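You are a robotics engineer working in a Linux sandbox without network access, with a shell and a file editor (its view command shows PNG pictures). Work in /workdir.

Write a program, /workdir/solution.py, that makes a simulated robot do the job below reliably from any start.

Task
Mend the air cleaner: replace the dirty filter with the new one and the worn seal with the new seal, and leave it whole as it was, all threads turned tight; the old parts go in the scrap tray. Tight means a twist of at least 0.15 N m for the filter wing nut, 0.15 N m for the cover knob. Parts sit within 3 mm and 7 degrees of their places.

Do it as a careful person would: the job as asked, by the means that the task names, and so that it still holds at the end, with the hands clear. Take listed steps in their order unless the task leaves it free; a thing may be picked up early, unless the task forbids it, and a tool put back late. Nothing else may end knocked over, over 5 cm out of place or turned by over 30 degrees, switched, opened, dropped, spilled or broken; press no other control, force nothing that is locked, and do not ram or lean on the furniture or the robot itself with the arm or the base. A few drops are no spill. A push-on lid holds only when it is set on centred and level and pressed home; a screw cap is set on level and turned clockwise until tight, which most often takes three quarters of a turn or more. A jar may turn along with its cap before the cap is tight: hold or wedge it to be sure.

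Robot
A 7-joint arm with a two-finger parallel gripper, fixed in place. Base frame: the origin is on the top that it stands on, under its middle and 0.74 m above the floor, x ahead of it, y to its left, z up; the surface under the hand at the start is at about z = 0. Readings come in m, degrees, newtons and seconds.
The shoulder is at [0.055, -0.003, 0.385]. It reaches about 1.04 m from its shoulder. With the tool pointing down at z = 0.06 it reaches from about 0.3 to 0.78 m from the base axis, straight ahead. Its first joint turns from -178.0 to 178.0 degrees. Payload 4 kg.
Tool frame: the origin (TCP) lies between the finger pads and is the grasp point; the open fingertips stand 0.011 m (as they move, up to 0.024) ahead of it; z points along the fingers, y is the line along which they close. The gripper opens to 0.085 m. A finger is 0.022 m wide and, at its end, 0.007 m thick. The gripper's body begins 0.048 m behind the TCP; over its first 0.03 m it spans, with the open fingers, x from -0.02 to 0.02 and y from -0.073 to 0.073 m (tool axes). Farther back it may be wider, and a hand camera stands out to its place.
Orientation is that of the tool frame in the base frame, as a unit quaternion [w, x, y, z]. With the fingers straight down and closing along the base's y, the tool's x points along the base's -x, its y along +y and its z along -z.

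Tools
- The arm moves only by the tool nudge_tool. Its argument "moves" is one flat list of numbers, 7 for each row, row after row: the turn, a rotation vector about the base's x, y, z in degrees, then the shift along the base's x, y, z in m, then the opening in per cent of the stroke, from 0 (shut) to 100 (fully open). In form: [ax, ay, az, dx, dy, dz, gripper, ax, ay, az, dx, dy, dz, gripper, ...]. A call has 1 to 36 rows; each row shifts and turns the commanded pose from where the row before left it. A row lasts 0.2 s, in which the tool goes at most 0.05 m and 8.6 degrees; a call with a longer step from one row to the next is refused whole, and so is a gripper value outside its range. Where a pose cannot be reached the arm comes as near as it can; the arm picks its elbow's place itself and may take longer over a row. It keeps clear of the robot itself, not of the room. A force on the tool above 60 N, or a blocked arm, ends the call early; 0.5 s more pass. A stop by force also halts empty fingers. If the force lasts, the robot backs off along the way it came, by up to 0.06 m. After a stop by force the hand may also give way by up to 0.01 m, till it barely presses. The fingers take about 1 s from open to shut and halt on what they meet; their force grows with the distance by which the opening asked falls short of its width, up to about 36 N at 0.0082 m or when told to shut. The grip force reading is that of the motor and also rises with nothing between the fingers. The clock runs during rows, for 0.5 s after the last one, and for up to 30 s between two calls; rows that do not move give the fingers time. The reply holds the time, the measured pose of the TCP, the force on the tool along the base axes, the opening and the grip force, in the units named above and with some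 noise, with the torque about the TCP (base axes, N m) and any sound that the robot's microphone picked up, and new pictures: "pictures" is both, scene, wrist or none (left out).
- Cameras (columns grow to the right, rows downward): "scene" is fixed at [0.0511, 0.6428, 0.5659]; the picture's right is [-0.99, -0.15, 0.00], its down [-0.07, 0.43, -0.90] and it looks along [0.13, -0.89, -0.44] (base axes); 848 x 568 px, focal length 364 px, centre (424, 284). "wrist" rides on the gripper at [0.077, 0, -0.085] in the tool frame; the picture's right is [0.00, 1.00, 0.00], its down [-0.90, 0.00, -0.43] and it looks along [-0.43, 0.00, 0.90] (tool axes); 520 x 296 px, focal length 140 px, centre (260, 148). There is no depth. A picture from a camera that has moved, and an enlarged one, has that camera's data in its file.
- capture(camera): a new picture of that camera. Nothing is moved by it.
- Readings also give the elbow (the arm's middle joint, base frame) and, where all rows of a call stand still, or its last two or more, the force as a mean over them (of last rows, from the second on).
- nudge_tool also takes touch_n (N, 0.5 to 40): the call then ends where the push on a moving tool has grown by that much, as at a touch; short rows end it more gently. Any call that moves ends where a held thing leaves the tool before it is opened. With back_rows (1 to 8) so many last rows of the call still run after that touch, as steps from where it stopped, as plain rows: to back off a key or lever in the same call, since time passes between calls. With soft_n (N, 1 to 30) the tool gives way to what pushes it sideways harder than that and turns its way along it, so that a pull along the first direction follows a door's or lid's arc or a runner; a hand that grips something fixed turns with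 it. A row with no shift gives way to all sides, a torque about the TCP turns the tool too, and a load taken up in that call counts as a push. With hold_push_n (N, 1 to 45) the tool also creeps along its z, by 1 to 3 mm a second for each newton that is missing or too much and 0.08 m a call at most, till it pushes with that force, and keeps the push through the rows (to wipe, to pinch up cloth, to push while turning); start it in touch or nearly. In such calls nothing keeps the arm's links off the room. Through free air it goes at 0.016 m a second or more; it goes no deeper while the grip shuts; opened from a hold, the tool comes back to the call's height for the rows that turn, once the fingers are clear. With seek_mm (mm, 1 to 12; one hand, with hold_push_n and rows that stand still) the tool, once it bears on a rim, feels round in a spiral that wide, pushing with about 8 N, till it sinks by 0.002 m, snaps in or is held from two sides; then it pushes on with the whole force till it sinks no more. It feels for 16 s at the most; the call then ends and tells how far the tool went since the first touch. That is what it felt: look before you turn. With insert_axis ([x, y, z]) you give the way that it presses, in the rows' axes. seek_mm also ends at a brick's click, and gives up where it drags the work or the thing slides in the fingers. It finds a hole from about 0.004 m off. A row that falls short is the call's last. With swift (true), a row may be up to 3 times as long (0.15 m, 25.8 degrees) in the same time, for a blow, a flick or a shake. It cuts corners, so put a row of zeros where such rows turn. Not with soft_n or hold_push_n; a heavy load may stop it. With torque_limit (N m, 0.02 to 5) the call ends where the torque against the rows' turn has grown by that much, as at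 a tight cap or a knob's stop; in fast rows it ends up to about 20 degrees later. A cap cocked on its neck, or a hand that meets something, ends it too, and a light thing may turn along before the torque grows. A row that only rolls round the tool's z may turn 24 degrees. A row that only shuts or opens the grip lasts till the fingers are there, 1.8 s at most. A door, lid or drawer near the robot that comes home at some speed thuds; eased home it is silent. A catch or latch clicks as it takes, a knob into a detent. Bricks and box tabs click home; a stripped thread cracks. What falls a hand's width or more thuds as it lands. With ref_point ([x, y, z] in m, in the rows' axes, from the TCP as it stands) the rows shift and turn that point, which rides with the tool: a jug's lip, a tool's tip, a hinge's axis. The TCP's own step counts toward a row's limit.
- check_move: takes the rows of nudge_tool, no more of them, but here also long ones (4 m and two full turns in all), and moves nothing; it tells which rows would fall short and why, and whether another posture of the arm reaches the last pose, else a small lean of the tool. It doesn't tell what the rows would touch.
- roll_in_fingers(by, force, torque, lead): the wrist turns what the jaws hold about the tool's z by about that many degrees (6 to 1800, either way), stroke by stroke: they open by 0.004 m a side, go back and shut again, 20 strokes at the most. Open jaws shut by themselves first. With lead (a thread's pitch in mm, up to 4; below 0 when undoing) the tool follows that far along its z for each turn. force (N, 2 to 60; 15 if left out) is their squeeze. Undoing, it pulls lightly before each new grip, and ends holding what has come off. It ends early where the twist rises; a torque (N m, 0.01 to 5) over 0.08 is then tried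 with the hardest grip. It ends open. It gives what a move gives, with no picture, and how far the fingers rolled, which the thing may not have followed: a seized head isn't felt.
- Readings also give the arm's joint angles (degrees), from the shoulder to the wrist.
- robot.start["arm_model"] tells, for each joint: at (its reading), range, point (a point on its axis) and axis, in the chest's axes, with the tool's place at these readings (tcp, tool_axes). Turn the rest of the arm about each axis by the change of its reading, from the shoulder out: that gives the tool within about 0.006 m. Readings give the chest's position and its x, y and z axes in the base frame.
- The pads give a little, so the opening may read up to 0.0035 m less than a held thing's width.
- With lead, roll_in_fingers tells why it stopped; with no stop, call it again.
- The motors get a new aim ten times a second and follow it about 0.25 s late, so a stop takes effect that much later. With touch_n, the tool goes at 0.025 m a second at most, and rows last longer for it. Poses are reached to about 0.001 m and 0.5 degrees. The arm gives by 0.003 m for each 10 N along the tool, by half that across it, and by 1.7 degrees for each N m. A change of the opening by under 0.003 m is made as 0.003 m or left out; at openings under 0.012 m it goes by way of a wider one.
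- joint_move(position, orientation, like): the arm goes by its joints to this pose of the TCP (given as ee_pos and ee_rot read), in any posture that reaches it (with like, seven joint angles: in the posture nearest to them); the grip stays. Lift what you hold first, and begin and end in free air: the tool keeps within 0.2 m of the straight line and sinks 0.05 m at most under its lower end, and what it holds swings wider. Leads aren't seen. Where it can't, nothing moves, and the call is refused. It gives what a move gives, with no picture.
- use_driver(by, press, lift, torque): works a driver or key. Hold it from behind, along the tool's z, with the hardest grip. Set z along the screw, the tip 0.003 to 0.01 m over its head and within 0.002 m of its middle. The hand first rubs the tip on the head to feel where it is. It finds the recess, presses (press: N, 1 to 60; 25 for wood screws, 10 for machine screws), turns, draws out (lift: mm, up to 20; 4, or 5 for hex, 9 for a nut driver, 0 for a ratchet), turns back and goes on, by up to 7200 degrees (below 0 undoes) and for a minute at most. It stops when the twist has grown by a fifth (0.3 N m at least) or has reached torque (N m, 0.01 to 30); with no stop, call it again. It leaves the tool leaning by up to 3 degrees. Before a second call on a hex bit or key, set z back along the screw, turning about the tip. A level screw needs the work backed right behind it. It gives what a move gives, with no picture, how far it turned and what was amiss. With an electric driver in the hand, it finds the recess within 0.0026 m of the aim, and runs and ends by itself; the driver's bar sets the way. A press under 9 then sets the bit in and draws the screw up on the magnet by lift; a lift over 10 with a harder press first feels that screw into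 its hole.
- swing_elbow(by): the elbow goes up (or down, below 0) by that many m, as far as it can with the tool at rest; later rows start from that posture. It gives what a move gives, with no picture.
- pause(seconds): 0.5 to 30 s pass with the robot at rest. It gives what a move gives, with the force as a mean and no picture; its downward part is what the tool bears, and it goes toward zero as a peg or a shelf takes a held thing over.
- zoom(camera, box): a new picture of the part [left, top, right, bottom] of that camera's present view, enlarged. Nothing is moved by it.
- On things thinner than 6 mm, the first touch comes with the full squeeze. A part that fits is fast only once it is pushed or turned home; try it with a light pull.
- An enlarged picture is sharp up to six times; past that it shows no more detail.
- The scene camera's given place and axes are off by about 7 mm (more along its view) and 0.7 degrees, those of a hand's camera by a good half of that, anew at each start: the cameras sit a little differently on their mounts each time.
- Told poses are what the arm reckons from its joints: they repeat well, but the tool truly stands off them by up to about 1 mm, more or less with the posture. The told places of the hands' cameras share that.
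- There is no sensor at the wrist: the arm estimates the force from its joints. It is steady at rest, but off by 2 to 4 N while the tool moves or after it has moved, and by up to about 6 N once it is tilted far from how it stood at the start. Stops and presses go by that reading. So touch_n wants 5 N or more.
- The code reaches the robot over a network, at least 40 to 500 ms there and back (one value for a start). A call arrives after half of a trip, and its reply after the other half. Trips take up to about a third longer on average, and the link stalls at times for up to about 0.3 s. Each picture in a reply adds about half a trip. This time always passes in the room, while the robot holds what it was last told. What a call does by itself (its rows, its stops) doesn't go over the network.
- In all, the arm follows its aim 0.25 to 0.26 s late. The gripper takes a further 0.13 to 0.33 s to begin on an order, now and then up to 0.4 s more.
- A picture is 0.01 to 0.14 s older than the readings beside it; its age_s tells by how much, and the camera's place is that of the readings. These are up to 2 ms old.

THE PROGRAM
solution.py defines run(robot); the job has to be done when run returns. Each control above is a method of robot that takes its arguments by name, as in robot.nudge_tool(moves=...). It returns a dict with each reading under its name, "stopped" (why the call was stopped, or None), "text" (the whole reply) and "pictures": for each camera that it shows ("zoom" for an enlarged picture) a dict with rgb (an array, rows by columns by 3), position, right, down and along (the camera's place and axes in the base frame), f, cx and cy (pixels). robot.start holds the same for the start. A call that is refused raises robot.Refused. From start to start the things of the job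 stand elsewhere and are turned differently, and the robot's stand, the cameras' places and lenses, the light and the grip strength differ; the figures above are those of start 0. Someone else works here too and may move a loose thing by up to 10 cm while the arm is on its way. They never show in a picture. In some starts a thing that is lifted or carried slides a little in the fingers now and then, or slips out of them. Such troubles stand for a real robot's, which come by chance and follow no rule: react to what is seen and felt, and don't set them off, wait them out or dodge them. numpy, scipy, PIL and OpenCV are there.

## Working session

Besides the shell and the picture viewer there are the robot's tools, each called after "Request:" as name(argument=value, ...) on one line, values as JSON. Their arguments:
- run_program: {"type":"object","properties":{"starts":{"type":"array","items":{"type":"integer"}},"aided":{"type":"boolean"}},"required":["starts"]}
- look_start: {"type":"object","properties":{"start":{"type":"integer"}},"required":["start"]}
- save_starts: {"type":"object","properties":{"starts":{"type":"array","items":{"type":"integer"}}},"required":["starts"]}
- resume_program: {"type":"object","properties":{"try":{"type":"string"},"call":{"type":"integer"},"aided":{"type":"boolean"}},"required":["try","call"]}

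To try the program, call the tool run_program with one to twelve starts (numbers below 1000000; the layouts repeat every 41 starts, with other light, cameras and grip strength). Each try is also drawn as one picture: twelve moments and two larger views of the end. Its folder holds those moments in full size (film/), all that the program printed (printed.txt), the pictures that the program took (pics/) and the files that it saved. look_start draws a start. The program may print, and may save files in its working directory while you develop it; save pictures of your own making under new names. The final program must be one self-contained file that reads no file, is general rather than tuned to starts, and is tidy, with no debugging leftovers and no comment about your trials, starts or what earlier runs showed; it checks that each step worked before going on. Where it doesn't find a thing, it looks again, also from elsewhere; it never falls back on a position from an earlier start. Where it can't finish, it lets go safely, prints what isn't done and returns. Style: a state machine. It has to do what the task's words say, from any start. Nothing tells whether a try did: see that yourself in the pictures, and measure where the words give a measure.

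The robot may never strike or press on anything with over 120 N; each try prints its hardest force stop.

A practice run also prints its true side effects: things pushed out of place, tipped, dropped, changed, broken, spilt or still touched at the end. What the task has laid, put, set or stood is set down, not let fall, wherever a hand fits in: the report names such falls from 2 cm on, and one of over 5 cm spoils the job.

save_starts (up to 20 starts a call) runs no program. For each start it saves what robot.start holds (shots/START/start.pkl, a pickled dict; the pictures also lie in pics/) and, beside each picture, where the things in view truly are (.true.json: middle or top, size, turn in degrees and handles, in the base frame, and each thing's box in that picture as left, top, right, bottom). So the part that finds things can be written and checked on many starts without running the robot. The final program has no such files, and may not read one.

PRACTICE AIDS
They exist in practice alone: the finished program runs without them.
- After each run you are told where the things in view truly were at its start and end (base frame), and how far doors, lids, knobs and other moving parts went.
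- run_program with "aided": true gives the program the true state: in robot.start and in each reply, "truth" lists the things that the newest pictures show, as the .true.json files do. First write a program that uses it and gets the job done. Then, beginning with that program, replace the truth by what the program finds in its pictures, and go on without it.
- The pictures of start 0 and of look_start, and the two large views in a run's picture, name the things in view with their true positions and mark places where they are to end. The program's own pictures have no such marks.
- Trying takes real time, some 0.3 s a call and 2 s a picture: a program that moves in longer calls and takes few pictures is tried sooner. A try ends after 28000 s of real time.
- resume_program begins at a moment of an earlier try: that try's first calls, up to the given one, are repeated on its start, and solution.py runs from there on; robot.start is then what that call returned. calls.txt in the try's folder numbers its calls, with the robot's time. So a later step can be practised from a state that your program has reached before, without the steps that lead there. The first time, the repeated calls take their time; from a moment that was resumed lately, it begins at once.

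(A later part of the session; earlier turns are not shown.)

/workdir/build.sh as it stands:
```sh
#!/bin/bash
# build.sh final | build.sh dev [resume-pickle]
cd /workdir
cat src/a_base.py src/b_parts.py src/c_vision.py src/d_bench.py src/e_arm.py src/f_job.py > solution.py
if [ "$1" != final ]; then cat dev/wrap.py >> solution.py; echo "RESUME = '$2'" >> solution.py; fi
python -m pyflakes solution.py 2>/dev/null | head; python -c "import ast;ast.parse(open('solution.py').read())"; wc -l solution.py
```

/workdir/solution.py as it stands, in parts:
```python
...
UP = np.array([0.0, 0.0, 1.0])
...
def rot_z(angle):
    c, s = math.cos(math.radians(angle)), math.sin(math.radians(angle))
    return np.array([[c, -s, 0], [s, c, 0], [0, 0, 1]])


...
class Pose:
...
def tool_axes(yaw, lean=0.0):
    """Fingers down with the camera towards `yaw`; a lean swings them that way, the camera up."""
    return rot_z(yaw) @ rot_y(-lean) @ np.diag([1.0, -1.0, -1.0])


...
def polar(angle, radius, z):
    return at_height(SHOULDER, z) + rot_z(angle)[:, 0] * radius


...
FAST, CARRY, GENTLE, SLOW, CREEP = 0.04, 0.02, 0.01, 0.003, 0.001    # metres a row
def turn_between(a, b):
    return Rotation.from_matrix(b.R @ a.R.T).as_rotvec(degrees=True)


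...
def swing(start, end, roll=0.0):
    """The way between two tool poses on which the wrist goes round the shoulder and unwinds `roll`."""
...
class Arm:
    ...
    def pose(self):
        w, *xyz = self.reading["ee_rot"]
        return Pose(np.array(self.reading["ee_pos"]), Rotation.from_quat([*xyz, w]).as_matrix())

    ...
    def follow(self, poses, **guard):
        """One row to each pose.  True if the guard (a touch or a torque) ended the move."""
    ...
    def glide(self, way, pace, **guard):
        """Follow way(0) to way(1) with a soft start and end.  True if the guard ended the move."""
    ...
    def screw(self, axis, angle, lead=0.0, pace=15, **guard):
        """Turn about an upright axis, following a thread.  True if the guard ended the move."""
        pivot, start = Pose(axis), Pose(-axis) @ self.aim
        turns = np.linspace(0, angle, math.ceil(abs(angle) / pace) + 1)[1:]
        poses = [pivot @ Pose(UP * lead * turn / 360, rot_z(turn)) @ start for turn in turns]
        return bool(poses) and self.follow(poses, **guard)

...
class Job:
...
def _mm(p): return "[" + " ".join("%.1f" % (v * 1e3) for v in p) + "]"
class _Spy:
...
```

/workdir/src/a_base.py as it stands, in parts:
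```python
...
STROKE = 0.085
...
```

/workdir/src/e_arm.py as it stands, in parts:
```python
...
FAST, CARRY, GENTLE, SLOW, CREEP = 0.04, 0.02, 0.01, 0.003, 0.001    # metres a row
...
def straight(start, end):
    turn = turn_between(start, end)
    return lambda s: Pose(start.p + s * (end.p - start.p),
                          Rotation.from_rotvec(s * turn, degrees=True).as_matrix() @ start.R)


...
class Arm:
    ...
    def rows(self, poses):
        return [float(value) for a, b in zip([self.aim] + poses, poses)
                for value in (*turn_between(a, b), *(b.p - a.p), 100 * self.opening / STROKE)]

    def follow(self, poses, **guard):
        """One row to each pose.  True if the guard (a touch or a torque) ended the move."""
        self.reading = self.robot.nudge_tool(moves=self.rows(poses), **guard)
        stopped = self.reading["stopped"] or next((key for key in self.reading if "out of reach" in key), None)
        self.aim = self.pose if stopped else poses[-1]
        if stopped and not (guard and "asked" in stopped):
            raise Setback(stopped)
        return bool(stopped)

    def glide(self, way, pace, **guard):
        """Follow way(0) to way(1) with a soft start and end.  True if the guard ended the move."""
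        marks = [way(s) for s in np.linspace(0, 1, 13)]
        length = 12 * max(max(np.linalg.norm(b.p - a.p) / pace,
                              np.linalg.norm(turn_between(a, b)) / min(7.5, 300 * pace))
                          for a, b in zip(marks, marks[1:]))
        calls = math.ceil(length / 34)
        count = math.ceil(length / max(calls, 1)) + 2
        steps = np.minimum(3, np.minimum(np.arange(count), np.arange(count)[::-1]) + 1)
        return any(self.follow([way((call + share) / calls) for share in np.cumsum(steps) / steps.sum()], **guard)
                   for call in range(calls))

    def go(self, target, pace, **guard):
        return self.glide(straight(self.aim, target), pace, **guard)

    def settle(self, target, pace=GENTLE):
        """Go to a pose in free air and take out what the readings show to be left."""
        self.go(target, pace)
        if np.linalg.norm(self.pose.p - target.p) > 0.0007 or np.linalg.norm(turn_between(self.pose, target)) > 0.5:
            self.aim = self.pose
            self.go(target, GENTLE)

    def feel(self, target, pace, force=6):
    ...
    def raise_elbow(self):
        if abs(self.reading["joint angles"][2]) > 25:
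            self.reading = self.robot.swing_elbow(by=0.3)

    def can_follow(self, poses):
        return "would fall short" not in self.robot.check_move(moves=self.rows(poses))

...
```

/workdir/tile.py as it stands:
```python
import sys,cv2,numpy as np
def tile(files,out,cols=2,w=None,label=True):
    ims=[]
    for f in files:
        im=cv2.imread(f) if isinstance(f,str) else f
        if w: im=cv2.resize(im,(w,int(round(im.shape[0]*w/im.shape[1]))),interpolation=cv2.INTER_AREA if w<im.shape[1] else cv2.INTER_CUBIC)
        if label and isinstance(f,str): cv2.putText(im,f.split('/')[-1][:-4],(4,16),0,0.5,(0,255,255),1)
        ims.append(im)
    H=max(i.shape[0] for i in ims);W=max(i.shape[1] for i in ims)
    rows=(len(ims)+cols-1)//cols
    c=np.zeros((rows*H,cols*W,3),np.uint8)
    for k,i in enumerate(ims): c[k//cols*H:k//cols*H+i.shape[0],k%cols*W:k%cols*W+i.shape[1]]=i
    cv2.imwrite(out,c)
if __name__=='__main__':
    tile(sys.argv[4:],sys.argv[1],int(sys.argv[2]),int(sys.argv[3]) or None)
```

```bash
cd /workdir && wc -l src/*.py; cut -c1-200 runs/021_start2/log.txt | awk 'NR<75 || NR>112' | head -150
```

```text
  141 src/a_base.py
   88 src/b_parts.py
  335 src/c_vision.py
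  174 src/d_bench.py
  141 src/e_arm.py
  543 src/f_job.py
 1422 total
   0.0 #0 STATE survey knob
   0.8 #1   . nudge 1  [285.4 -360.6 355.6] yaw 180.0 lean 0.0 F [0.0, 0.0, 0.0] T 0.0 w 85.3 j3,7 4 -120  
   2.1 #2   . nudge 4  [285.8 -360.4 420.4] yaw 180.0 lean -0.1 F [0.1, 0.2, 0.9] T -0.1 w 85.3 j3,7 5 -120  
   6.5 #3   . nudge 19  [271.9 -338.9 420.0] yaw -57.9 lean 11.9 F [-0.3, -1.6, 3.9] T 0.0 w 85.3 j3,7 -5 0  
   6.5 #5  M spot cover [494.7 -245.6 30.0] 0.79
   9.4 #6   . nudge 8  [372.8 -176.8 420.1] yaw -29.5 lean 9.8 F [0.5, 0.0, 1.5] T -0.23 w 85.3 j3,7 -17 0  
  10.7 #7   . nudge 3  [374.3 -177.6 420.2] yaw -29.2 lean 10.4 F [-0.9, -0.6, 2.8] T -0.16 w 85.3 j3,7 -17 0  
  13.0 #9   . nudge 8  [273.8 -363.1 419.9] yaw -59.4 lean 15.2 F [0.0, 0.9, 2.0] T -0.06 w 85.3 j3,7 -8 0  
  14.1 #10   . nudge 3  [274.1 -361.3 420.0] yaw -59.3 lean 15.3 F [-0.9, 0.8, 2.1] T -0.08 w 85.3 j3,7 -8 0  
  17.0 #12   . nudge 10  [538.1 -269.3 419.5] yaw -29.4 lean 27.9 F [-0.6, 0.0, 1.8] T -0.1 w 85.3 j3,7 -21 -8  
  18.1 #13   . nudge 3  [538.7 -270.5 420.3] yaw -29.4 lean 28.0 F [-0.7, -0.4, 2.3] T -0.02 w 85.3 j3,7 -21 -7  
  20.8 #15   . nudge 10  [479.8 4.5 419.9] yaw 0.3 lean 15.3 F [0.9, -1.7, 2.1] T -0.1 w 85.3 j3,7 -32 -4  
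  21.7 #16   . swing 0 {'by': 0.3} [480.1 4.1 419.9] yaw 0.4 lean 15.2 F [0.9, -1.9, 2.3] T -0.1 w 85.3 j3,7 -32 -4  out of reach, approached as fa 
  22.9 #17   . nudge 3  [480.1 4.1 420.0] yaw 0.4 lean 15.3 F [0.8, -1.8, 2.2] T -0.11 w 85.3 j3,7 -32 -4  
  22.9 #18  M spot cover [513.3 -220.9 30.0] 0.97
  25.5 #19   . nudge 9  [513.3 -222.3 300.9] yaw -26.1 lean 0.0 F [-2.7, -0.3, 2.4] T 0.06 w 85.3 j3,7 -19 -9  
  26.7 #20   . nudge 3  [513.8 -219.8 299.9] yaw -26.0 lean 0.0 F [-1.4, 0.1, 2.4] T 0.01 w 85.3 j3,7 -19 -9  
  28.6 #22   . nudge 6  [414.3 -172.0 220.6] yaw -26.0 lean 0.1 F [2.2, 0.5, -0.1] T -0.08 w 85.3 j3,7 -20 -13  
  29.7 #23   . nudge 3  [414.6 -171.7 219.5] yaw -26.0 lean 0.0 F [1.2, 0.6, 1.6] T -0.06 w 85.3 j3,7 -20 -13  
  33.6 #25   . nudge 15  [513.6 -220.4 199.2] yaw -115.9 lean -0.3 F [1.3, 1.0, 2.2] T -0.02 w 85.3 j3,7 5 -85  
  34.7 #26   . nudge 3  [513.5 -220.8 200.2] yaw -115.8 lean 0.1 F [1.4, -0.3, 2.8] T -0.1 w 85.3 j3,7 5 -86  
  41.0 #28   . nudge 27  [512.9 -220.8 200.1] yaw 64.1 lean 0.1 F [-0.8, -0.5, 3.1] T -0.04 w 85.3 j3,7 -42 61  
  42.9 #29   . swing 0 {'by': 0.3} [512.9 -221.2 200.3] yaw 64.1 lean -0.0 F [0.3, 0.0, 1.7] T 0.03 w 85.3 j3,7 -7 85  out of reach, approached as fa 
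  44.1 #30   . nudge 3  [512.9 -221.0 200.0] yaw 64.1 lean 0.1 F [0.3, 0.0, 1.6] T 0.03 w 85.3 j3,7 -7 84  
  44.1 #31  M mount [ 0.0049  0.005   0.0098 -0.0034  0.0006  0.0097] [501.8 -226.3 0.0]
  44.1 #31  M spot new seal [675.4 -316.9 0.0] 0.95
  44.1 #31  M spot new filter [560.7 -433.8 0.0] 0.87
  44.1 #31  M tray [358.0 -50.0 0.0] yaw 135 score 0.94
  44.1 #31 STATE choose knob
  44.1 #31 STATE unscrew knob
  48.6 #32   . nudge 1  [512.9 -221.1 200.0] yaw 64.1 lean 0.1 F [0.2, 0.0, 1.6] T 0.02 w 50.4 j3,7 -7 84  
  48.6 #33  P [415.5 -182.1 186.1] rel 0 lean 0 cost 0.00
  52.3 #34   . nudge 15  [415.3 -181.9 186.2] yaw -27.1 lean 0.2 F [0.8, -2.4, 1.5] T -0.19 w 50.4 j3,7 16 13  
  53.5 #35   . nudge 3  [415.4 -182.1 186.4] yaw -27.1 lean 0.2 F [1.0, -2.3, 1.4] T -0.19 w 50.4 j3,7 16 13  
  53.5 #36  M cover [501.9 -226.7 30.0] d[0.1 -0.4] yaw -2 sure 0.90
  53.5 #36  M knob [503.7 -227.1 128.0] d[1.8 -0.4] yaw -21 sure 0.45
  55.0 #37   . nudge 3  [415.4 -182.1 186.4] yaw -27.1 lean 0.2 F [1.0, -2.5, 1.4] T -0.19 w 50.4 j3,7 16 13  
  58.4 #38   . nudge 14  [501.9 -225.9 190.0] yaw -110.8 lean 0.1 F [0.3, 0.4, 2.0] T -0.11 w 50.4 j3,7 39 -55  
  60.3 #39   . swing 0 {'by': 0.3} [501.9 -226.2 190.4] yaw -110.7 lean 0.2 F [-0.5, -0.1, 4.6] T -0.04 w 50.4 j3,7 8 -77  out of reach, approached as fa 
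  61.5 #40   . nudge 3  [501.7 -226.1 190.0] yaw -110.7 lean 0.1 F [-0.5, -0.1, 4.7] T -0.03 w 50.4 j3,7 8 -77  
  62.6 #41   . nudge 3  [501.9 -226.6 184.3] yaw -110.7 lean 0.1 F [0.6, -0.7, 3.6] T 0.05 w 50.4 j3,7 8 -77  
  64.8 #42   . nudge 8 {'touch_n': 6} [501.2 -226.4 159.0] yaw -110.8 lean 0.1 F [-1.7, 0.6, 5.5] T -0.13 w 50.4 j3,7 8 -76  
  66.7 #43   . nudge 1  [501.4 -226.5 159.3] yaw -110.8 lean 0.1 F [-0.4, -0.6, 4.9] T -0.15 w 29.2 j3,7 8 -76  
  69.7 #44   . nudge 12  [502.3 -224.3 159.7] yaw 63.3 lean 0.3 F [1.6, 2.8, 3.1] T -0.07 w 29.2 j3,7 -40 59  
  70.8 #45   . nudge 1  [501.3 -226.5 159.7] yaw 62.8 lean 0.3 F [-0.1, 1.4, 1.6] T -0.06 w 49.7 j3,7 -39 59  
  73.9 #46   . nudge 12  [501.3 -226.4 159.2] yaw -117.0 lean 0.1 F [0.1, 0.1, 2.1] T -0.17 w 49.7 j3,7 21 -73  
  75.4 #47   . nudge 1  [501.3 -226.1 159.2] yaw -117.2 lean 0.1 F [-2.2, 0.3, 2.7] T -0.21 w 28.8 j3,7 21 -73  
  78.5 #48   . nudge 12  [502.1 -224.8 159.5] yaw 63.3 lean 0.3 F [0.6, 5.0, 3.5] T -0.11 w 28.8 j3,7 -30 66  
  80.3 #49   . nudge 1  [502.1 -224.8 159.5] yaw 63.4 lean 0.3 F [-0.1, 2.0, 3.1] T -0.08 w 49.7 j3,7 -30 66  
  83.4 #50   . nudge 12  [501.5 -226.2 160.0] yaw -117.1 lean 0.1 F [-0.3, -0.7, 1.6] T -0.11 w 49.7 j3,7 24 -70  
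  85.2 #51   . nudge 1  [501.4 -226.0 159.9] yaw -117.1 lean 0.1 F [-0.7, 0.4, 1.7] T -0.11 w 28.8 j3,7 24 -70  
  88.3 #52   . nudge 12  [502.0 -224.7 160.4] yaw 63.3 lean 0.4 F [2.1, 2.8, 3.4] T -0.1 w 28.8 j3,7 -26 69  
  90.1 #53   . nudge 1  [502.0 -224.7 160.3] yaw 63.5 lean 0.4 F [0.7, -0.3, 0.0] T -0.09 w 49.7 j3,7 -26 70  
  93.3 #54   . nudge 12  [501.9 -226.6 159.3] yaw -117.1 lean -0.1 F [0.9, 0.9, 1.9] T -0.05 w 49.7 j3,7 25 -69  
  94.9 #55   . nudge 1  [501.0 -226.7 159.4] yaw -117.3 lean 0.0 F [-1.3, 1.5, 2.1] T -0.05 w 28.8 j3,7 25 -69  
  98.0 #56   . nudge 12  [502.3 -224.0 160.0] yaw 63.3 lean 0.3 F [1.6, 3.0, 2.4] T 0.0 w 28.8 j3,7 -25 70  
  99.3 #57   . nudge 1  [501.2 -226.0 159.9] yaw 62.9 lean 0.3 F [0.5, 0.6, 2.3] T 0.07 w 49.7 j3,7 -25 70  
 102.4 #58   . nudge 12  [501.2 -226.4 159.4] yaw -117.3 lean 0.1 F [0.8, -0.8, 3.0] T -0.15 w 49.7 j3,7 24 -70  
 104.3 #59   . nudge 1  [501.4 -226.3 159.2] yaw -117.3 lean -0.1 F [0.4, 0.1, 4.5] T -0.15 w 28.8 j3,7 24 -70  
 107.4 #60   . nudge 12  [502.2 -224.6 159.9] yaw 63.3 lean 0.3 F [1.8, 2.9, 2.3] T -0.01 w 28.8 j3,7 -25 70  
 108.7 #61   . nudge 1  [501.3 -226.4 160.0] yaw 62.8 lean 0.3 F [0.2, 1.2, 1.9] T -0.01 w 49.7 j3,7 -24 70  
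 111.8 #62   . nudge 12  [501.6 -226.6 159.5] yaw -117.5 lean 0.2 F [0.5, 0.4, 3.0] T 0.09 w 49.7 j3,7 24 -70  
 113.4 #63   . nudge 1  [501.3 -226.3 159.5] yaw -117.0 lean 0.2 F [0.0, 1.8, 4.8] T 0.03 w 28.8 j3,7 24 -70  
 116.5 #64   . nudge 12  [502.1 -224.5 159.9] yaw 63.3 lean 0.2 F [0.4, 3.6, 1.8] T -0.15 w 28.8 j3,7 -24 70  
 117.8 #65   . nudge 1  [501.9 -226.2 159.7] yaw 62.8 lean 0.2 F [0.3, 0.7, 2.6] T -0.1 w 50.8 j3,7 -24 70  
 120.9 #66   . nudge 12  [501.7 -226.0 159.5] yaw -117.3 lean 0.1 F [-1.7, 0.3, 3.6] T -0.08 w 50.8 j3,7 25 -70  
 122.8 #67   . nudge 1  [501.6 -225.7 159.3] yaw -117.1 lean 0.1 F [-2.6, 0.1, 3.2] T -0.06 w 28.8 j3,7 24 -70  
 125.9 #68   . nudge 12  [501.9 -224.8 159.5] yaw 63.4 lean 0.1 F [-0.7, 3.3, 0.9] T -0.17 w 28.8 j3,7 -24 70  
 127.0 #69   . nudge 1  [501.7 -226.2 159.7] yaw 62.9 lean 0.0 F [0.0, -0.5, 1.1] T -0.11 w 50.8 j3,7 -24 70  
 130.1 #70   . nudge 12  [501.8 -225.9 159.3] yaw -117.3 lean 0.3 F [-1.3, 0.8, 2.7] T -0.1 w 50.8 j3,7 25 -70  
 132.2 #71   . nudge 1  [501.5 -226.0 159.3] yaw -117.2 lean 0.3 F [-1.6, 2.0, 3.0] T -0.14 w 28.8 j3,7 25 -70  
 135.4 #72   . nudge 12  [501.9 -224.9 159.7] yaw 63.6 lean 0.2 F [0.3, 4.4, 2.3] T -0.08 w 28.8 j3,7 -24 70  
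 137.0 #73   . nudge 1  [501.9 -224.9 159.6] yaw 63.8 lean 0.2 F [-0.1, 1.5, 1.8] T -0.13 w 50.8 j3,7 -24 70  
 140.1 #74   . nudge 12  [502.1 -226.0 159.7] yaw -117.0 lean 0.2 F [0.0, -2.0, 2.2] T -0.16 w 50.8 j3,7 26 -69  
 227.9 #113   . nudge 1  [501.3 -226.1 159.6] yaw 62.9 lean 0.1 F [-0.7, 0.5, 2.2] T -0.19 w 50.8 j3,7 -22 71  
 231.0 #114   . nudge 12  [501.8 -225.9 159.2] yaw -117.3 lean 0.1 F [1.8, -0.8, 1.5] T -0.12 w 50.8 j3,7 26 -68  
 232.4 #115   . nudge 1  [501.9 -226.2 159.1] yaw -117.3 lean -0.0 F [1.6, -0.2, 2.1] T -0.12 w 29.2 j3,7 26 -68  
 235.5 #116   . nudge 12  [501.5 -225.7 159.8] yaw 63.5 lean 0.1 F [2.7, 3.8, 1.8] T -0.13 w 29.2 j3,7 -23 72  
 236.9 #117   . nudge 1  [501.5 -226.4 159.9] yaw 62.9 lean 0.2 F [-1.2, 0.8, 2.8] T -0.16 w 49.7 j3,7 -23 71  
 240.0 #118   . nudge 12  [501.9 -226.1 159.8] yaw -117.2 lean 0.3 F [-1.2, 0.7, 0.9] T 0.03 w 49.7 j3,7 27 -68  
 241.3 #119   . nudge 1  [501.8 -226.3 159.7] yaw -117.1 lean 0.3 F [-0.6, 0.4, 1.0] T 0.02 w 28.8 j3,7 27 -68  
 244.4 #120   . nudge 12  [501.7 -225.5 159.8] yaw 63.2 lean 0.4 F [0.8, 3.6, 1.6] T -0.09 w 28.8 j3,7 -22 72  
 245.6 #121   . nudge 1  [501.3 -226.4 159.8] yaw 62.8 lean 0.4 F [0.0, -0.2, 2.6] T -0.13 w 50.4 j3,7 -22 72  
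 248.7 #122   . nudge 12  [501.8 -226.1 159.7] yaw -117.3 lean 0.2 F [-0.5, 0.7, 2.1] T -0.15 w 50.4 j3,7 26 -69  
 250.2 #123   . nudge 1  [501.7 -226.2 159.8] yaw -117.3 lean 0.2 F [0.0, 0.1, 2.2] T -0.15 w 28.8 j3,7 26 -69  
 253.3 #124   . nudge 12  [501.7 -225.6 159.9] yaw 63.3 lean 0.3 F [1.1, 4.0, 5.3] T -0.23 w 28.8 j3,7 -23 72  
 254.7 #125   . nudge 1  [501.4 -226.6 159.8] yaw 62.9 lean 0.3 F [0.2, 1.2, 3.1] T -0.22 w 50.4 j3,7 -23 72  
 257.8 #126   . nudge 12  [501.6 -226.7 159.9] yaw -117.2 lean 0.1 F [-1.3, 0.0, 1.4] T -0.23 w 50.4 j3,7 27 -68  
 259.6 #127   . nudge 1  [501.4 -226.3 159.6] yaw -117.2 lean 0.1 F [-2.1, -0.7, 2.2] T -0.17 w 28.8 j3,7 27 -68  
 262.7 #128   . nudge 12  [501.7 -225.8 159.7] yaw 63.3 lean 0.4 F [0.4, 2.5, 3.0] T -0.28 w 28.8 j3,7 -22 72  
 264.1 #129   . nudge 1  [501.1 -226.7 159.6] yaw 62.8 lean 0.4 F [-0.2, -0.4, 2.3] T -0.24 w 50.4 j3,7 -22 72  
 267.2 #130   . nudge 12  [502.0 -226.7 159.0] yaw -117.1 lean 0.1 F [-1.3, 1.6, 1.5] T 0.02 w 50.4 j3,7 26 -68  
 267.2 #130 SETBACK unscrew Setback the knob does not come off
 267.2 #130 STATE recover knob
 267.2 #130 SETBACK recover Setback no recovery
 267.2 #130 STATE recover knob
 267.2 #130 SETBACK recover Setback no recovery
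 267.2 #130 STATE recover knob
 267.2 #130 SETBACK recover Setback no recovery
 267.2 #130 STATE recover knob
 267.2 #130 SETBACK recover Setback no recovery
 267.2 #130 STATE recover knob
 267.2 #130 SETBACK recover Setback no recovery
 267.2 #130 STATE withdraw knob
 269.8 #131   . nudge 10  [501.5 -226.0 310.0] yaw -117.1 lean 0.1 F [-0.8, -0.5, 2.0] T -0.08 w 50.4 j3,7 32 -74  
```

```bash
cd /workdir && ./build.sh dev && cat >> solution.py <<'E'
def run(robot):
    job=Job(_Spy(robot)); a=job.arm
    def err(tag): print(tag, _mm(a.pose.p-a.aim.p), turn_between(a.aim,a.pose).round(2), a.reading['joint angles'][2], '%.1f'%a.reading['time'])
    a.glide(swing(a.aim,Pose(polar(-30,.45,.35),tool_axes(-30)),a.roll),FAST); err('arr'); a.follow([a.aim]); err('still')
    for dz,roll in ((0.00004,0),(0.00006,0),(0.00014,0),(0.00004,4),(0.00014,-4),(0.00004,12),(0.00014,-12)):
        n=36 if abs(roll)<5 else 12
        z0=a.pose.p[2]; a.follow([Pose(a.aim.p+UP*dz*k,rot_z(roll*k)@a.aim.R) for k in range(1,n+1)]); a.follow([a.aim]); print(dz,roll,'got %.2f of %.2f'%((a.pose.p[2]-z0)*1e3,dz*n*1e3))
    err('after')
    for ang,r,z,turn,lean in ((-60,.4,.4,0,15),(-20,.55,.35,30,30),(-30,.5,.3,-90,0),(-30,.5,.3,90,0),(-50,.35,.3,0,0)):
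        a.glide(swing(a.aim,Pose(polar(ang,r,z),tool_axes(ang+turn,lean)),a.roll),FAST); err('arr')
        for k in range(3): a.follow([a.aim]); err('  still')
    a.screw(a.aim.p,-90)
    for pace in (15,10,7.5):
      for sg in (1,-1):
        a.screw(a.aim.p,180*sg,0,pace); err('roll %s'%pace)
        a.follow([a.aim]); err('  still')
E
```

```text
1503 solution.py
```

Request:
run_program(starts=[2])

```text
start 2: the program ran to its end; ended at 119 s after 49 calls; force stops 0; side effects: none; picture: runs/022_start2/film.png
truly, at the start (base frame, m): air cleaner base middle [0.502, -0.225, 0.069], turned -67.0 degrees; new seal middle [0.677, -0.317, 0.005], turned -108.0 degrees; new filter middle [0.561, -0.43, 0.024], turned -93.0 degrees; air cleaner cover middle [0.502, -0.225, 0.079], turned -67.0 degrees; cover knob middle [0.502, -0.225, 0.139], turned -67.0 degrees; scrap tray top [0.361, -0.05, 0.004], turned -45.0 degrees
truly, at the end (base frame, m): air cleaner base middle [0.502, -0.225, 0.069], turned -67.0 degrees; new seal middle [0.677, -0.317, 0.005], turned -108.0 degrees; new filter middle [0.561, -0.43, 0.024], turned -93.0 degrees; air cleaner cover middle [0.502, -0.225, 0.079], turned -67.0 degrees; cover knob middle [0.502, -0.225, 0.139], turned -67.0 degrees; scrap tray top [0.361, -0.05, 0.004], turned -45.0 degrees; scrap tray middle [0.361, -0.05, 0.015], turned -45.0 degrees
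arr [-0.0 0.1 -0.9] [-0.11  0.03 -0.13] -30.9 5.2
still [-0.0 -0.0 -0.8] [-0.11  0.03 -0.38] -30.9 5.9
4e-05 0 got 0.00 of 1.44
6e-05 0 got 3.90 of 2.16
0.00014 0 got 2.90 of 5.04
4e-05 4 got 0.90 of 1.44
0.00014 -4 got 3.10 of 5.04
4e-05 12 got 0.40 of 0.48
0.00014 -12 got 1.50 of 1.68
after [-0.3 -0.1 -5.4] [-0.05  0.25 -0.02] -30.1 56.1
arr [-1.1 0.1 -5.5] [ 0.14 -0.09 -0.14] -16.9 58.5
  still [-0.4 0.3 -5.4] [0.08 0.1  0.09] -16.9 59.3
  still [-0.4 0.3 -5.5] [0.08 0.1  0.09] -16.9 60.0
  still [-0.4 0.3 -5.4] [0.08 0.1  0.09] -16.9 60.8
arr [-0.3 1.0 -5.6] [ 0.12 -0.02 -0.23] -44.2 64.1
  still [-0.5 0.7 -5.6] [ 0.14  0.02 -0.35] -44.3 64.9
  still [-0.5 0.7 -5.5] [ 0.03  0.01 -0.38] -44.3 65.7
  still [-0.5 0.7 -5.5] [ 0.03  0.01 -0.38] -44.3 66.4
arr [-0.4 0.4 -5.9] [-0.06  0.1   0.1 ] 5.9 71.0
  still [-0.5 0.1 -5.8] [-0.16  0.04  0.26] 5.9 71.8
  still [-0.5 0.1 -5.8] [-0.16  0.04  0.26] 5.9 72.5
  still [-0.5 0.1 -5.8] [-0.16  0.04  0.26] 5.9 73.3
arr [-0.7 -0.3 -5.3] [-0.26 -0.02 -0.25] -39.1 79.3
  still [-0.6 -0.1 -5.4] [-0.26 -0.02 -0.41] -39.0 80.1
  still [-0.6 -0.2 -5.3] [-0.26 -0.02 -0.41] -39.0 80.8
  still [-0.6 -0.2 -5.3] [-0.26 -0.02 -0.41] -39.0 81.6
arr [-0.6 -0.4 -5.8] [ 0.21 -0.1  -0.16] -13.8 85.6
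  still [-0.4 0.1 -5.8] [ 0.26  0.01 -0.05] -13.8 86.3
  still [-0.3 0.0 -5.9] [ 0.26  0.01 -0.05] -13.8 87.1
  still [-0.3 0.0 -5.9] [ 0.26  0.01 -0.05] -13.8 87.9
roll 15 [-0.4 -0.4 -5.3] [-0.32 -0.12  0.24] -68.3 92.7
  still [-0.2 0.0 -5.6] [-0.22 -0.08 -0.01] -68.2 93.4
roll 15 [0.1 0.4 -5.5] [ 0.16 -0.43 -0.38] 50.0 96.4
  still [-0.2 0.0 -5.6] [ 0.19 -0.18 -0.12] 49.7 97.2
roll 10 [-0.5 -0.3 -5.9] [0.07 0.15 0.13] 12.3 101.4
  still [0.0 -0.5 -5.9] [ 0.07  0.15 -0.12] 12.3 102.1
roll 10 [0.1 -0.2 -5.5] [ 0.11  0.04 -0.12] 49.3 106.3
  still [0.0 -0.1 -5.5] [ 0.04 -0.11  0.13] 49.2 107.1
roll 7.5 [-0.3 0.0 -5.6] [-0.25  0.03 -0.12] 12.1 112.5
  still [-0.3 -0.1 -5.6] [-0.25  0.03 -0.27] 12.2 113.2
roll 7.5 [-0.6 -0.1 -5.3] [-0.15  0.07 -0.12] 49.1 118.6
  still [-0.7 -0.1 -5.2] [-0.11 -0.04  0.13] 49.1 119.4
```

```bash
cd /workdir && cat runs/022_start2/printed.txt | head -24
```

```text
arr [-0.0 0.1 -0.9] [-0.11  0.03 -0.13] -30.9 5.2
still [-0.0 -0.0 -0.8] [-0.11  0.03 -0.38] -30.9 5.9
4e-05 0 got 0.00 of 1.44
6e-05 0 got 3.90 of 2.16
0.00014 0 got 2.90 of 5.04
4e-05 4 got 0.90 of 1.44
0.00014 -4 got 3.10 of 5.04
4e-05 12 got 0.40 of 0.48
0.00014 -12 got 1.50 of 1.68
after [-0.3 -0.1 -5.4] [-0.05  0.25 -0.02] -30.1 56.1
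arr [-1.1 0.1 -5.5] [ 0.14 -0.09 -0.14] -16.9 58.5
  still [-0.4 0.3 -5.4] [0.08 0.1  0.09] -16.9 59.3
  still [-0.4 0.3 -5.5] [0.08 0.1  0.09] -16.9 60.0
  still [-0.4 0.3 -5.4] [0.08 0.1  0.09] -16.9 60.8
arr [-0.3 1.0 -5.6] [ 0.12 -0.02 -0.23] -44.2 64.1
  still [-0.5 0.7 -5.6] [ 0.14  0.02 -0.35] -44.3 64.9
  still [-0.5 0.7 -5.5] [ 0.03  0.01 -0.38] -44.3 65.7
  still [-0.5 0.7 -5.5] [ 0.03  0.01 -0.38] -44.3 66.4
arr [-0.4 0.4 -5.9] [-0.06  0.1   0.1 ] 5.9 71.0
  still [-0.5 0.1 -5.8] [-0.16  0.04  0.26] 5.9 71.8
  still [-0.5 0.1 -5.8] [-0.16  0.04  0.26] 5.9 72.5
  still [-0.5 0.1 -5.8] [-0.16  0.04  0.26] 5.9 73.3
arr [-0.7 -0.3 -5.3] [-0.26 -0.02 -0.25] -39.1 79.3
  still [-0.6 -0.1 -5.4] [-0.26 -0.02 -0.41] -39.0 80.1
```

```bash
cd /workdir && python - <<'E'
e=open('src/e_arm.py').read()
e=e.replace('''        return [float(value) for a, b in zip([self.aim] + poses, poses)
                for value in (*turn_between(a, b), *(b.p - a.p), 100 * self.opening / STROKE)]
''','''        """Rows through these poses, rounded so that the robot takes them as they are, and their end."""
        values, end = [], self.aim
        for pose in poses:
            turn, shift = turn_between(end, pose).round(1), (pose.p - end.p).round(4)
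            values += [*turn.tolist(), *shift.tolist(), 100 * self.opening / STROKE]
            end = Pose(end.p + shift, Rotation.from_rotvec(turn, degrees=True).as_matrix() @ end.R)
        return values, end
''')
e=e.replace('''        self.reading = self.robot.nudge_tool(moves=self.rows(poses), **guard)
''','''        moves, end = self.rows(poses)
        self.reading = self.robot.nudge_tool(moves=moves, **guard)
''').replace("self.pose if stopped else poses[-1]","self.pose if stopped else end").replace("check_move(moves=self.rows(poses))","check_move(moves=self.rows(poses)[0])")
e=e.replace('''        calls = math.ceil(length / 34)
        count = math.ceil(length / max(calls, 1)) + 2
''','''        if length * pace < 0.0003:
            return False
        calls = math.ceil(length / 34)
        count = math.ceil(length / calls) + 2
''')
e=e.replace('''        if np.linalg.norm(self.pose.p - target.p) > 0.0007 or np.linalg.norm(turn_between(self.pose, target)) > 0.5:
            self.aim = self.pose
            self.go(target, GENTLE)
''','''        error = max(np.linalg.norm(self.pose.p - target.p) * 1000, np.linalg.norm(turn_between(self.pose, target)))
        if error > 0.7:
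            self.aim = straight(self.aim, self.pose)(1 if error > 1.5 else 0.5)
            self.go(target, GENTLE)
''').replace('["joint angles"][2]) > 25','["joint angles"][2]) > 35')
open('src/e_arm.py','w').write(e)
E
./build.sh dev; python tile.py view/a.jpg 2 800 runs/021_start2/m00*.jpg
```

```text
1512 solution.py
```

View /workdir/view/a.jpg

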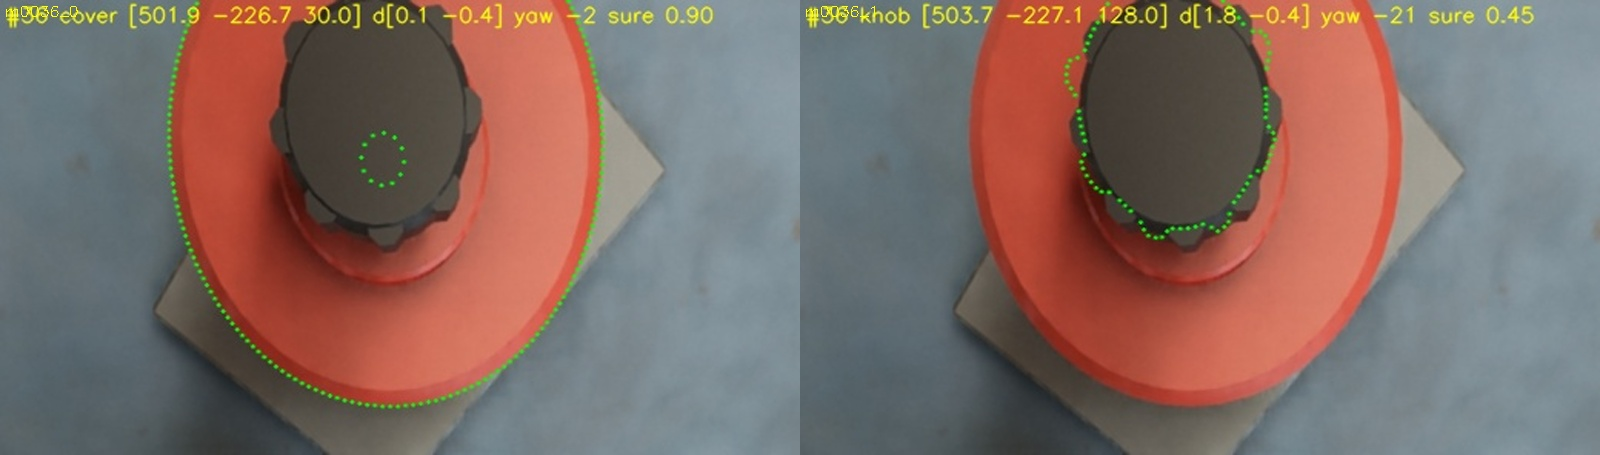

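Request:
run_program(starts=[2])

```text
start 2: the program ran to its end; ended at 433 s after 225 calls; force stops 0; side effects: ac wing is still touched; picture: runs/023_start2/film.png
truly, at the start (base frame, m): air cleaner base middle [0.502, -0.225, 0.069], turned -67.0 degrees; new seal middle [0.677, -0.317, 0.005], turned -108.0 degrees; new filter middle [0.561, -0.43, 0.024], turned -93.0 degrees; air cleaner cover middle [0.502, -0.225, 0.079], turned -67.0 degrees; cover knob middle [0.502, -0.225, 0.139], turned -67.0 degrees; scrap tray top [0.361, -0.05, 0.004], turned -45.0 degrees
truly, at the end (base frame, m): air cleaner base middle [0.502, -0.224, 0.266], turned -67.0 degrees; new seal middle [0.677, -0.317, 0.005], turned -108.0 degrees; new filter middle [0.561, -0.43, 0.024], turned -93.0 degrees; air cleaner cover middle [0.481, 0.12, 0.049], turned -21.0 degrees; filter wing nut middle [0.502, -0.224, 0.301], turned -21.0 degrees; cover knob middle [0.311, -0.231, 0.012], turned -141.0 degrees; dirty filter middle [0.502, -0.224, 0.261], turned -67.0 degrees; scrap tray top [0.361, -0.05, 0.004], turned -45.0 degrees; scrap tray middle [0.361, -0.05, 0.015], turned -45.0 degrees; air cleaner leaflet middle [0.773, -0.054, 0.133], turned -33.0 degrees
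SETBACK t430 #224 unscrew the fingers missed the wing nut
Not done: the wing nut is not set aside.
Not done: the dirty filter is not put in the scrap tray.
Not done: the worn seal is not put in the scrap tray.
Not done: the new seal is not fitted.
Not done: the new filter is not fitted.
Not done: the wing nut is not fitted.
Not done: the cover is not fitted.
Not done: the knob is not fitted.
Stopped by: no recovery
```

```bash
cd /workdir && cat > lg.sh <<'E'
#!/bin/bash
# lg.sh run from to
awk -v a=$2 -v b=$3 '{n=substr($2,2)+0; if(n>=a && n<=b) print}' /workdir/runs/$1/log.txt | sed -e 's/stopped in row/row/; s/the force on the tool changed by as much as was asked.*/TOUCH/; s/out of reach, approached as fa/oor/; s/  */ /g; s/touch_n/tn/' | cut -c1-190
E
chmod +x lg.sh; ./lg.sh 023_start2 84 150; ./lg.sh 023_start2 205 230
```

```text
 165.9 #84 . nudge 9 {'tn': 5} [501.7 -225.3 165.8] yaw 63.5 lean 0.1 F [-0.6, 4.7, 2.7] T -0.28 w 29.5 j3,7 -25 70 row 6: TOUCH
 167.1 #85 . nudge 3 [501.7 -225.4 165.8] yaw 62.7 lean 0.1 F [-0.4, 6.7, 1.9] T -0.27 w 29.5 j3,7 -25 69 
 168.3 #86 . nudge 3 [501.7 -225.4 165.8] yaw 62.7 lean 0.1 F [-0.7, 6.6, 2.3] T -0.26 w 29.5 j3,7 -25 69 
 170.1 #87 . nudge 1 [501.7 -225.4 165.8] yaw 62.7 lean 0.1 F [-0.4, 1.7, 3.1] T -0.29 w 50.0 j3,7 -25 69 
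 173.3 #88 . nudge 12 [501.9 -227.7 165.6] yaw -118.0 lean -0.3 F [-0.9, 1.6, 3.1] T -0.01 w 50.0 j3,7 25 -70 
 174.6 #89 . nudge 1 [500.4 -228.1 165.5] yaw -117.5 lean -0.2 F [-4.2, 3.7, 2.6] T 0.04 w 29.5 j3,7 24 -70 
 177.7 #90 . nudge 12 [502.7 -223.9 166.6] yaw 62.9 lean 0.5 F [1.7, 6.1, 4.3] T -0.22 w 29.5 j3,7 -25 70 
 180.1 #91 . nudge 9 {'tn': 5} [501.7 -227.9 172.7] yaw 62.5 lean -0.0 F [0.7, 0.9, 2.0] T -0.12 w 29.5 j3,7 -24 70 
 180.1 #91 STATE lift_off knob
 182.7 #92 . nudge 10 {'tn': 35} [501.6 -228.4 187.4] yaw 62.5 lean -0.0 F [-1.2, 1.1, 1.7] T -0.15 w 29.5 j3,7 -25 71 
 184.2 #93 . nudge 5 {'tn': 12} [501.5 -229.7 176.3] yaw 62.5 lean 0.0 F [1.1, 0.1, 0.5] T -0.12 w 29.5 j3,7 -25 71 
 184.2 #94 M held knob d[-1.6 -0.1 -2.3] pitch -1.1 sure 0.76
 184.2 #94 STATE set_down knob
 184.2 #95 P [331.2 -135.3 194.7] rel -76 lean 0 cost 0.16
 185.8 #96 . nudge 3 [501.3 -229.9 195.2] yaw 62.4 lean -0.0 F [-1.0, 0.6, 1.1] T -0.18 w 29.5 j3,7 -25 72 
 192.4 #97 . nudge 30 [331.5 -136.3 194.3] yaw -102.7 lean -0.3 F [-0.2, -1.0, 2.9] T -0.15 w 29.5 j3,7 18 -60 
 193.6 #98 . nudge 3 [330.6 -136.2 194.2] yaw -103.2 lean 0.1 F [1.3, 1.2, 2.1] T -0.16 w 29.5 j3,7 19 -61 
 193.6 #100 P [309.0 -229.7 29.4] rel -150 lean 1 cost 6.44
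 197.8 #101 . nudge 17 [308.6 -231.0 195.2] yaw 166.9 lean 1.3 F [0.0, 0.1, 0.7] T -0.12 w 29.5 j3,7 44 -117 
 200.2 #102 . nudge 9 [308.3 -230.3 68.8] yaw 166.9 lean 1.3 F [-1.7, 0.6, 2.9] T -0.08 w 29.5 j3,7 21 -97 
 201.3 #103 . nudge 3 [308.5 -230.4 69.3] yaw 167.0 lean 1.2 F [-1.6, 0.9, 2.8] T -0.07 w 29.5 j3,7 21 -97 
 201.3 #104 M held knob d[0.0 0.0 -0.0] pitch 0.1 sure 0.78
 202.7 #105 . nudge 3 [309.0 -230.3 59.9] yaw 167.0 lean 0.8 F [-0.6, 0.0, 1.7] T -0.13 w 29.5 j3,7 18 -95 
 203.9 #106 . nudge 3 [309.3 -230.3 59.9] yaw 167.5 lean 0.8 F [0.2, 0.4, 2.3] T -0.11 w 29.5 j3,7 18 -95 
 206.2 #107 . nudge 9 {'tn': 6} [309.6 -230.1 33.2] yaw 167.5 lean 0.8 F [0.7, 1.5, 2.0] T 0.06 w 29.5 j3,7 10 -90 
 208.1 #108 . nudge 8 {'tn': 5} [308.9 -230.2 32.0] yaw 167.5 lean 0.8 F [-0.9, 0.6, 1.9] T -0.01 w 29.5 j3,7 10 -90 row 6: TOUCH
 209.2 #109 . nudge 1 [308.9 -230.2 31.9] yaw 167.5 lean 0.8 F [-0.8, 0.7, 1.5] T -0.01 w 43.9 j3,7 10 -90 
 211.0 #110 . nudge 6 [308.8 -230.2 97.8] yaw 167.5 lean 1.2 F [0.1, -0.4, 3.1] T -0.15 w 43.9 j3,7 28 -101 
 211.0 #110 STATE check knob
 211.0 #111 M knob [311.7 -231.6 0.0] d[1.7 -1.6] yaw 16 sure 0.70
 211.0 #111 STATE choose cover
 211.0 #111 STATE lift_off cover
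 212.4 #112 . nudge 1 [308.8 -230.2 97.4] yaw 167.5 lean 1.2 F [0.1, -0.3, 3.0] T -0.15 w 60.1 j3,7 28 -101 
 212.4 #113 P [415.3 -182.2 184.0] rel 0 lean 0 cost 0.00
 214.1 #114 . nudge 5 [308.9 -230.3 184.4] yaw 167.5 lean 1.2 F [-0.2, 0.3, 1.9] T -0.14 w 60.1 j3,7 44 -114 
 219.6 #115 . nudge 25 [415.6 -182.1 184.2] yaw -27.2 lean 0.1 F [-1.3, 0.1, 1.4] T -0.08 w 60.1 j3,7 -2 -2 
 219.6 #116 M cover [501.7 -226.8 30.0] d[0.0 -0.3] yaw 2 sure 0.95
 219.6 #116 M cover [501.7 -226.8 30.0] d[-0.0 -0.0] yaw 3 sure 0.95
 219.6 #117 P [501.7 -226.8 138.8] rel 0 lean 0 cost 0.00
 221.8 #118 . nudge 5 [501.6 -226.9 183.3] yaw -27.3 lean 0.1 F [-2.4, 0.0, 0.6] T -0.27 w 60.1 j3,7 -2 -2 
 223.0 #119 . nudge 3 [501.4 -226.8 183.8] yaw -27.3 lean 0.1 F [-2.2, 0.3, 0.8] T -0.27 w 60.1 j3,7 -2 -2 
 224.3 #120 . nudge 4 [501.4 -227.0 158.6] yaw -27.3 lean 0.1 F [0.1, -0.2, 0.8] T -0.02 w 60.1 j3,7 -2 -2 
 226.1 #121 . nudge 6 {'tn': 6} [501.4 -226.9 138.8] yaw -27.3 lean 0.1 F [0.9, -0.4, 3.0] T -0.11 w 60.1 j3,7 -2 -2 
 228.0 #122 . nudge 1 [501.5 -226.9 139.0] yaw -27.3 lean 0.1 F [1.3, -0.4, 2.8] T -0.12 w 38.9 j3,7 -2 -2 
 230.6 #123 . nudge 10 {'tn': 35} [501.7 -226.8 153.5] yaw -27.2 lean 0.2 F [-1.8, 0.5, 0.0] T -0.25 w 38.9 j3,7 -2 -2 
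 235.7 #124 . nudge 23 {'tn': 12} [501.9 -226.7 253.7] yaw -27.2 lean 0.2 F [0.1, 1.0, 1.2] T -0.19 w 38.9 j3,7 -2 -1 
 235.7 #125 M held cover d[-0.7 -0.2 -0.2] pitch 0.0 sure 0.97
 235.7 #125 STATE set_down cover
 235.7 #126 P [386.7 93.4 273.6] rel 0 lean 0 cost 0.00
 237.3 #127 . nudge 3 [502.2 -227.0 273.5] yaw -27.2 lean 0.2 F [-0.6, 0.8, 0.7] T -0.2 w 38.9 j3,7 -2 -1 
 242.5 #128 . nudge 23 [386.8 93.5 274.0] yaw 15.9 lean 0.1 F [3.2, -1.1, 2.2] T -0.11 w 38.2 j3,7 -20 -7 
 242.5 #130 P [480.8 120.0 108.6] rel 0 lean -0 cost 0.00
 244.7 #131 . nudge 7 [480.9 120.3 273.2] yaw 15.7 lean -0.0 F [-1.5, -0.3, 1.1] T -0.15 w 38.2 j3,7 -18 -9 
 247.1 #132 . nudge 9 [480.8 120.6 148.5] yaw 15.7 lean -0.0 F [0.6, 0.4, 2.5] T -0.09 w 38.2 j3,7 -13 -13 
 247.1 #133 M held cover d[-0.0 0.0 0.1] pitch -0.1 sure 0.98
 248.4 #134 . nudge 3 [480.9 119.6 138.7] yaw 15.7 lean -0.0 F [-0.7, -1.3, 0.9] T -0.16 w 38.2 j3,7 -13 -13 
 250.8 #135 . nudge 9 {'tn': 6} [480.6 120.4 112.6] yaw 15.7 lean -0.0 F [0.0, -0.6, 2.0] T -0.06 w 38.2 j3,7 -11 -14 
 253.2 #136 . nudge 8 {'tn': 5} [481.0 120.2 109.3] yaw 15.7 lean 0.1 F [-0.6, 0.9, 2.1] T -0.08 w 38.2 j3,7 -11 -14 row 8: TOUCH
 254.6 #137 . nudge 1 [481.0 120.2 109.2] yaw 15.7 lean 0.1 F [-0.3, 1.0, 1.8] T -0.06 w 54.7 j3,7 -11 -14 
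 256.3 #138 . nudge 6 [481.3 120.6 171.0] yaw 15.7 lean 0.2 F [-1.6, 1.1, 2.5] T -0.1 w 54.7 j3,7 -14 -12 
 256.3 #138 STATE check cover
 256.3 #139 M cover [480.7 119.3 0.0] d[0.7 -0.7] yaw 10 sure 0.99
 256.3 #139 STATE choose wing nut
 256.3 #139 STATE unscrew wing nut
 257.6 #140 . nudge 1 [480.0 120.0 170.9] yaw 15.7 lean 0.2 F [0.5, 1.0, 2.8] T -0.07 w 49.0 j3,7 -14 -12 
 257.6 #141 P [415.4 -182.5 186.3] rel 0 lean 0 cost 0.00
 259.2 #142 . nudge 4 [481.0 120.1 226.3] yaw 15.7 lean 0.2 F [0.1, 1.1, 2.7] T -0.12 w 49.0 j3,7 -15 -10 
 262.0 #143 . nudge 11 [415.4 -182.6 226.5] yaw -26.9 lean 0.3 F [1.5, -0.5, 3.5] T -0.21 w 49.0 j3,7 -2 -1 
 263.3 #144 . nudge 4 [414.8 -182.7 186.2] yaw -26.8 lean 0.2 F [1.3, 0.2, 0.6] T -0.12 w 49.0 j3,7 -2 -1 
 263.3 #145 M base [501.1 -226.6 0.0] d[-0.6 0.2] yaw 1 sure 0.82
 263.3 #145 M wing nut [501.5 -226.6 88.0] d[0.4 -0.0] yaw -67 sure 0.60
 265.8 #146 . nudge 8 [501.1 -226.8 189.6] yaw -67.3 lean -0.0 F [-0.1, 1.9, 2.6] T -0.1 w 49.0 j3,7 8 -34 
 267.4 #147 . nudge 5 [501.3 -226.6 139.0] yaw -67.2 lean -0.0 F [-1.3, 1.9, 3.4] T 0.0 w 49.0 j3,7 7 -33 
 269.5 #148 . nudge 8 {'tn': 6} [500.7 -226.8 114.2] yaw -67.2 lean -0.0 F [0.3, 0.5, 1.6] T 0.07 w 49.0 j3,7 6 -33 
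 270.9 #149 . nudge 1 [501.8 -226.1 113.9] yaw -67.2 lean 0.0 F [3.0, 1.3, 2.1] T 0.03 w 18.7 j3,7 6 -33 
 273.4 #150 . nudge 9 [501.6 -225.7 114.2] yaw 63.3 lean 0.2 F [1.7, 3.6, 3.7] T -0.14 w 17.6 j3,7 -26 65 
 393.6 #205 . nudge 9 {'tn': 5} [499.8 -230.3 125.7] yaw 63.3 lean -0.4 F [-1.8, 1.1, 2.1] T -0.14 w 17.3 j3,7 -21 70 row 9: TOUCH
 394.8 #206 . nudge 3 [499.7 -229.9 123.7] yaw 62.5 lean -0.4 F [-3.0, -2.4, 7.4] T -0.09 w 17.3 j3,7 -20 70 
 395.9 #207 . nudge 3 [499.5 -229.7 123.5] yaw 62.7 lean -0.5 F [-5.2, -6.4, 10.0] T -0.1 w 17.3 j3,7 -20 69 
 397.7 #208 . nudge 1 [499.5 -229.8 123.5] yaw 62.7 lean -0.4 F [0.2, 1.6, 3.0] T -0.12 w 49.0 j3,7 -20 70 
 400.7 #209 . nudge 12 [502.4 -222.2 120.1] yaw -117.1 lean 0.3 F [-0.1, 1.8, 2.3] T -0.07 w 49.0 j3,7 28 -64 
 402.3 #210 . nudge 1 [502.3 -222.7 119.8] yaw -116.9 lean 0.3 F [-1.4, 2.4, 4.9] T -0.04 w 17.3 j3,7 28 -64 
 405.3 #211 . nudge 12 [500.8 -228.6 120.6] yaw 62.9 lean -0.0 F [-3.9, -6.7, 2.0] T -0.17 w 17.3 j3,7 -20 70 
 407.4 #212 . nudge 9 {'tn': 5} [501.4 -227.6 124.6] yaw 63.1 lean 0.2 F [-0.3, 1.0, 0.8] T -0.19 w 17.3 j3,7 -20 70 row 8: TOUCH
 408.6 #213 . nudge 3 [501.2 -227.2 122.5] yaw 62.9 lean 0.0 F [0.3, -2.2, 1.3] T -0.13 w 17.3 j3,7 -20 70 
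 409.8 #214 . nudge 3 [501.2 -227.2 122.5] yaw 62.9 lean 0.0 F [0.3, -2.3, 1.3] T -0.12 w 17.3 j3,7 -20 70 
 411.1 #215 . nudge 1 [500.7 -225.8 121.5] yaw 62.9 lean -0.0 F [1.3, -0.9, 1.9] T -0.09 w 49.0 j3,7 -20 70 
 414.1 #216 . nudge 12 [500.7 -225.7 121.8] yaw -117.6 lean -0.1 F [-0.4, -0.4, 2.4] T -0.21 w 49.0 j3,7 28 -64 
 415.7 #217 . nudge 1 [501.8 -226.1 121.8] yaw -117.2 lean -0.1 F [2.5, 0.4, 1.1] T -0.21 w 18.0 j3,7 27 -63 
 418.7 #218 . nudge 12 [504.3 -221.8 122.5] yaw 63.2 lean 0.4 F [6.8, 5.1, 3.7] T -0.02 w 17.3 j3,7 -22 69 
 420.6 #219 . nudge 9 {'tn': 5} [503.4 -222.7 124.9] yaw 63.1 lean 0.3 F [2.5, 0.2, 1.7] T -0.08 w 17.3 j3,7 -22 69 row 7: TOUCH
 421.8 #220 . nudge 3 [503.4 -222.9 124.7] yaw 62.9 lean 0.5 F [4.8, 7.9, 4.7] T -0.1 w 17.3 j3,7 -22 69 
 422.9 #221 . nudge 3 [503.4 -222.9 124.6] yaw 63.5 lean 0.4 F [6.0, 11.7, 6.8] T -0.1 w 17.3 j3,7 -22 69 
 424.9 #222 . nudge 1 [503.4 -222.9 124.5] yaw 63.3 lean 0.4 F [1.3, 2.0, 3.1] T -0.12 w 49.0 j3,7 -22 69 
 427.9 #223 . nudge 12 [498.7 -230.0 121.3] yaw -117.3 lean -0.4 F [1.3, 1.4, 1.5] T -0.18 w 49.0 j3,7 26 -63 
 429.6 #224 . nudge 1 [499.7 -230.5 121.9] yaw -117.3 lean -0.3 F [1.6, -2.0, 2.0] T -0.17 w 40.0 j3,7 27 -64 
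 429.6 #224 SETBACK unscrew Setback the fingers missed the wing nut
 429.6 #224 STATE recover wing nut
 429.6 #224 SETBACK recover Setback no recovery
 429.6 #224 STATE recover wing nut
 429.6 #224 SETBACK recover Setback no recovery
 429.6 #224 STATE recover wing nut
 429.6 #224 SETBACK recover Setback no recovery
 429.6 #224 STATE recover wing nut
 429.6 #224 SETBACK recover Setback no recovery
 429.6 #224 STATE recover wing nut
 429.6 #224 SETBACK recover Setback no recovery
 429.6 #224 STATE withdraw wing nut
 432.8 #225 . nudge 13 [498.3 -230.6 322.5] yaw -117.3 lean -0.1 F [0.8, -0.5, -12.3] T -0.06 w 40.0 j3,7 35 -73 
```

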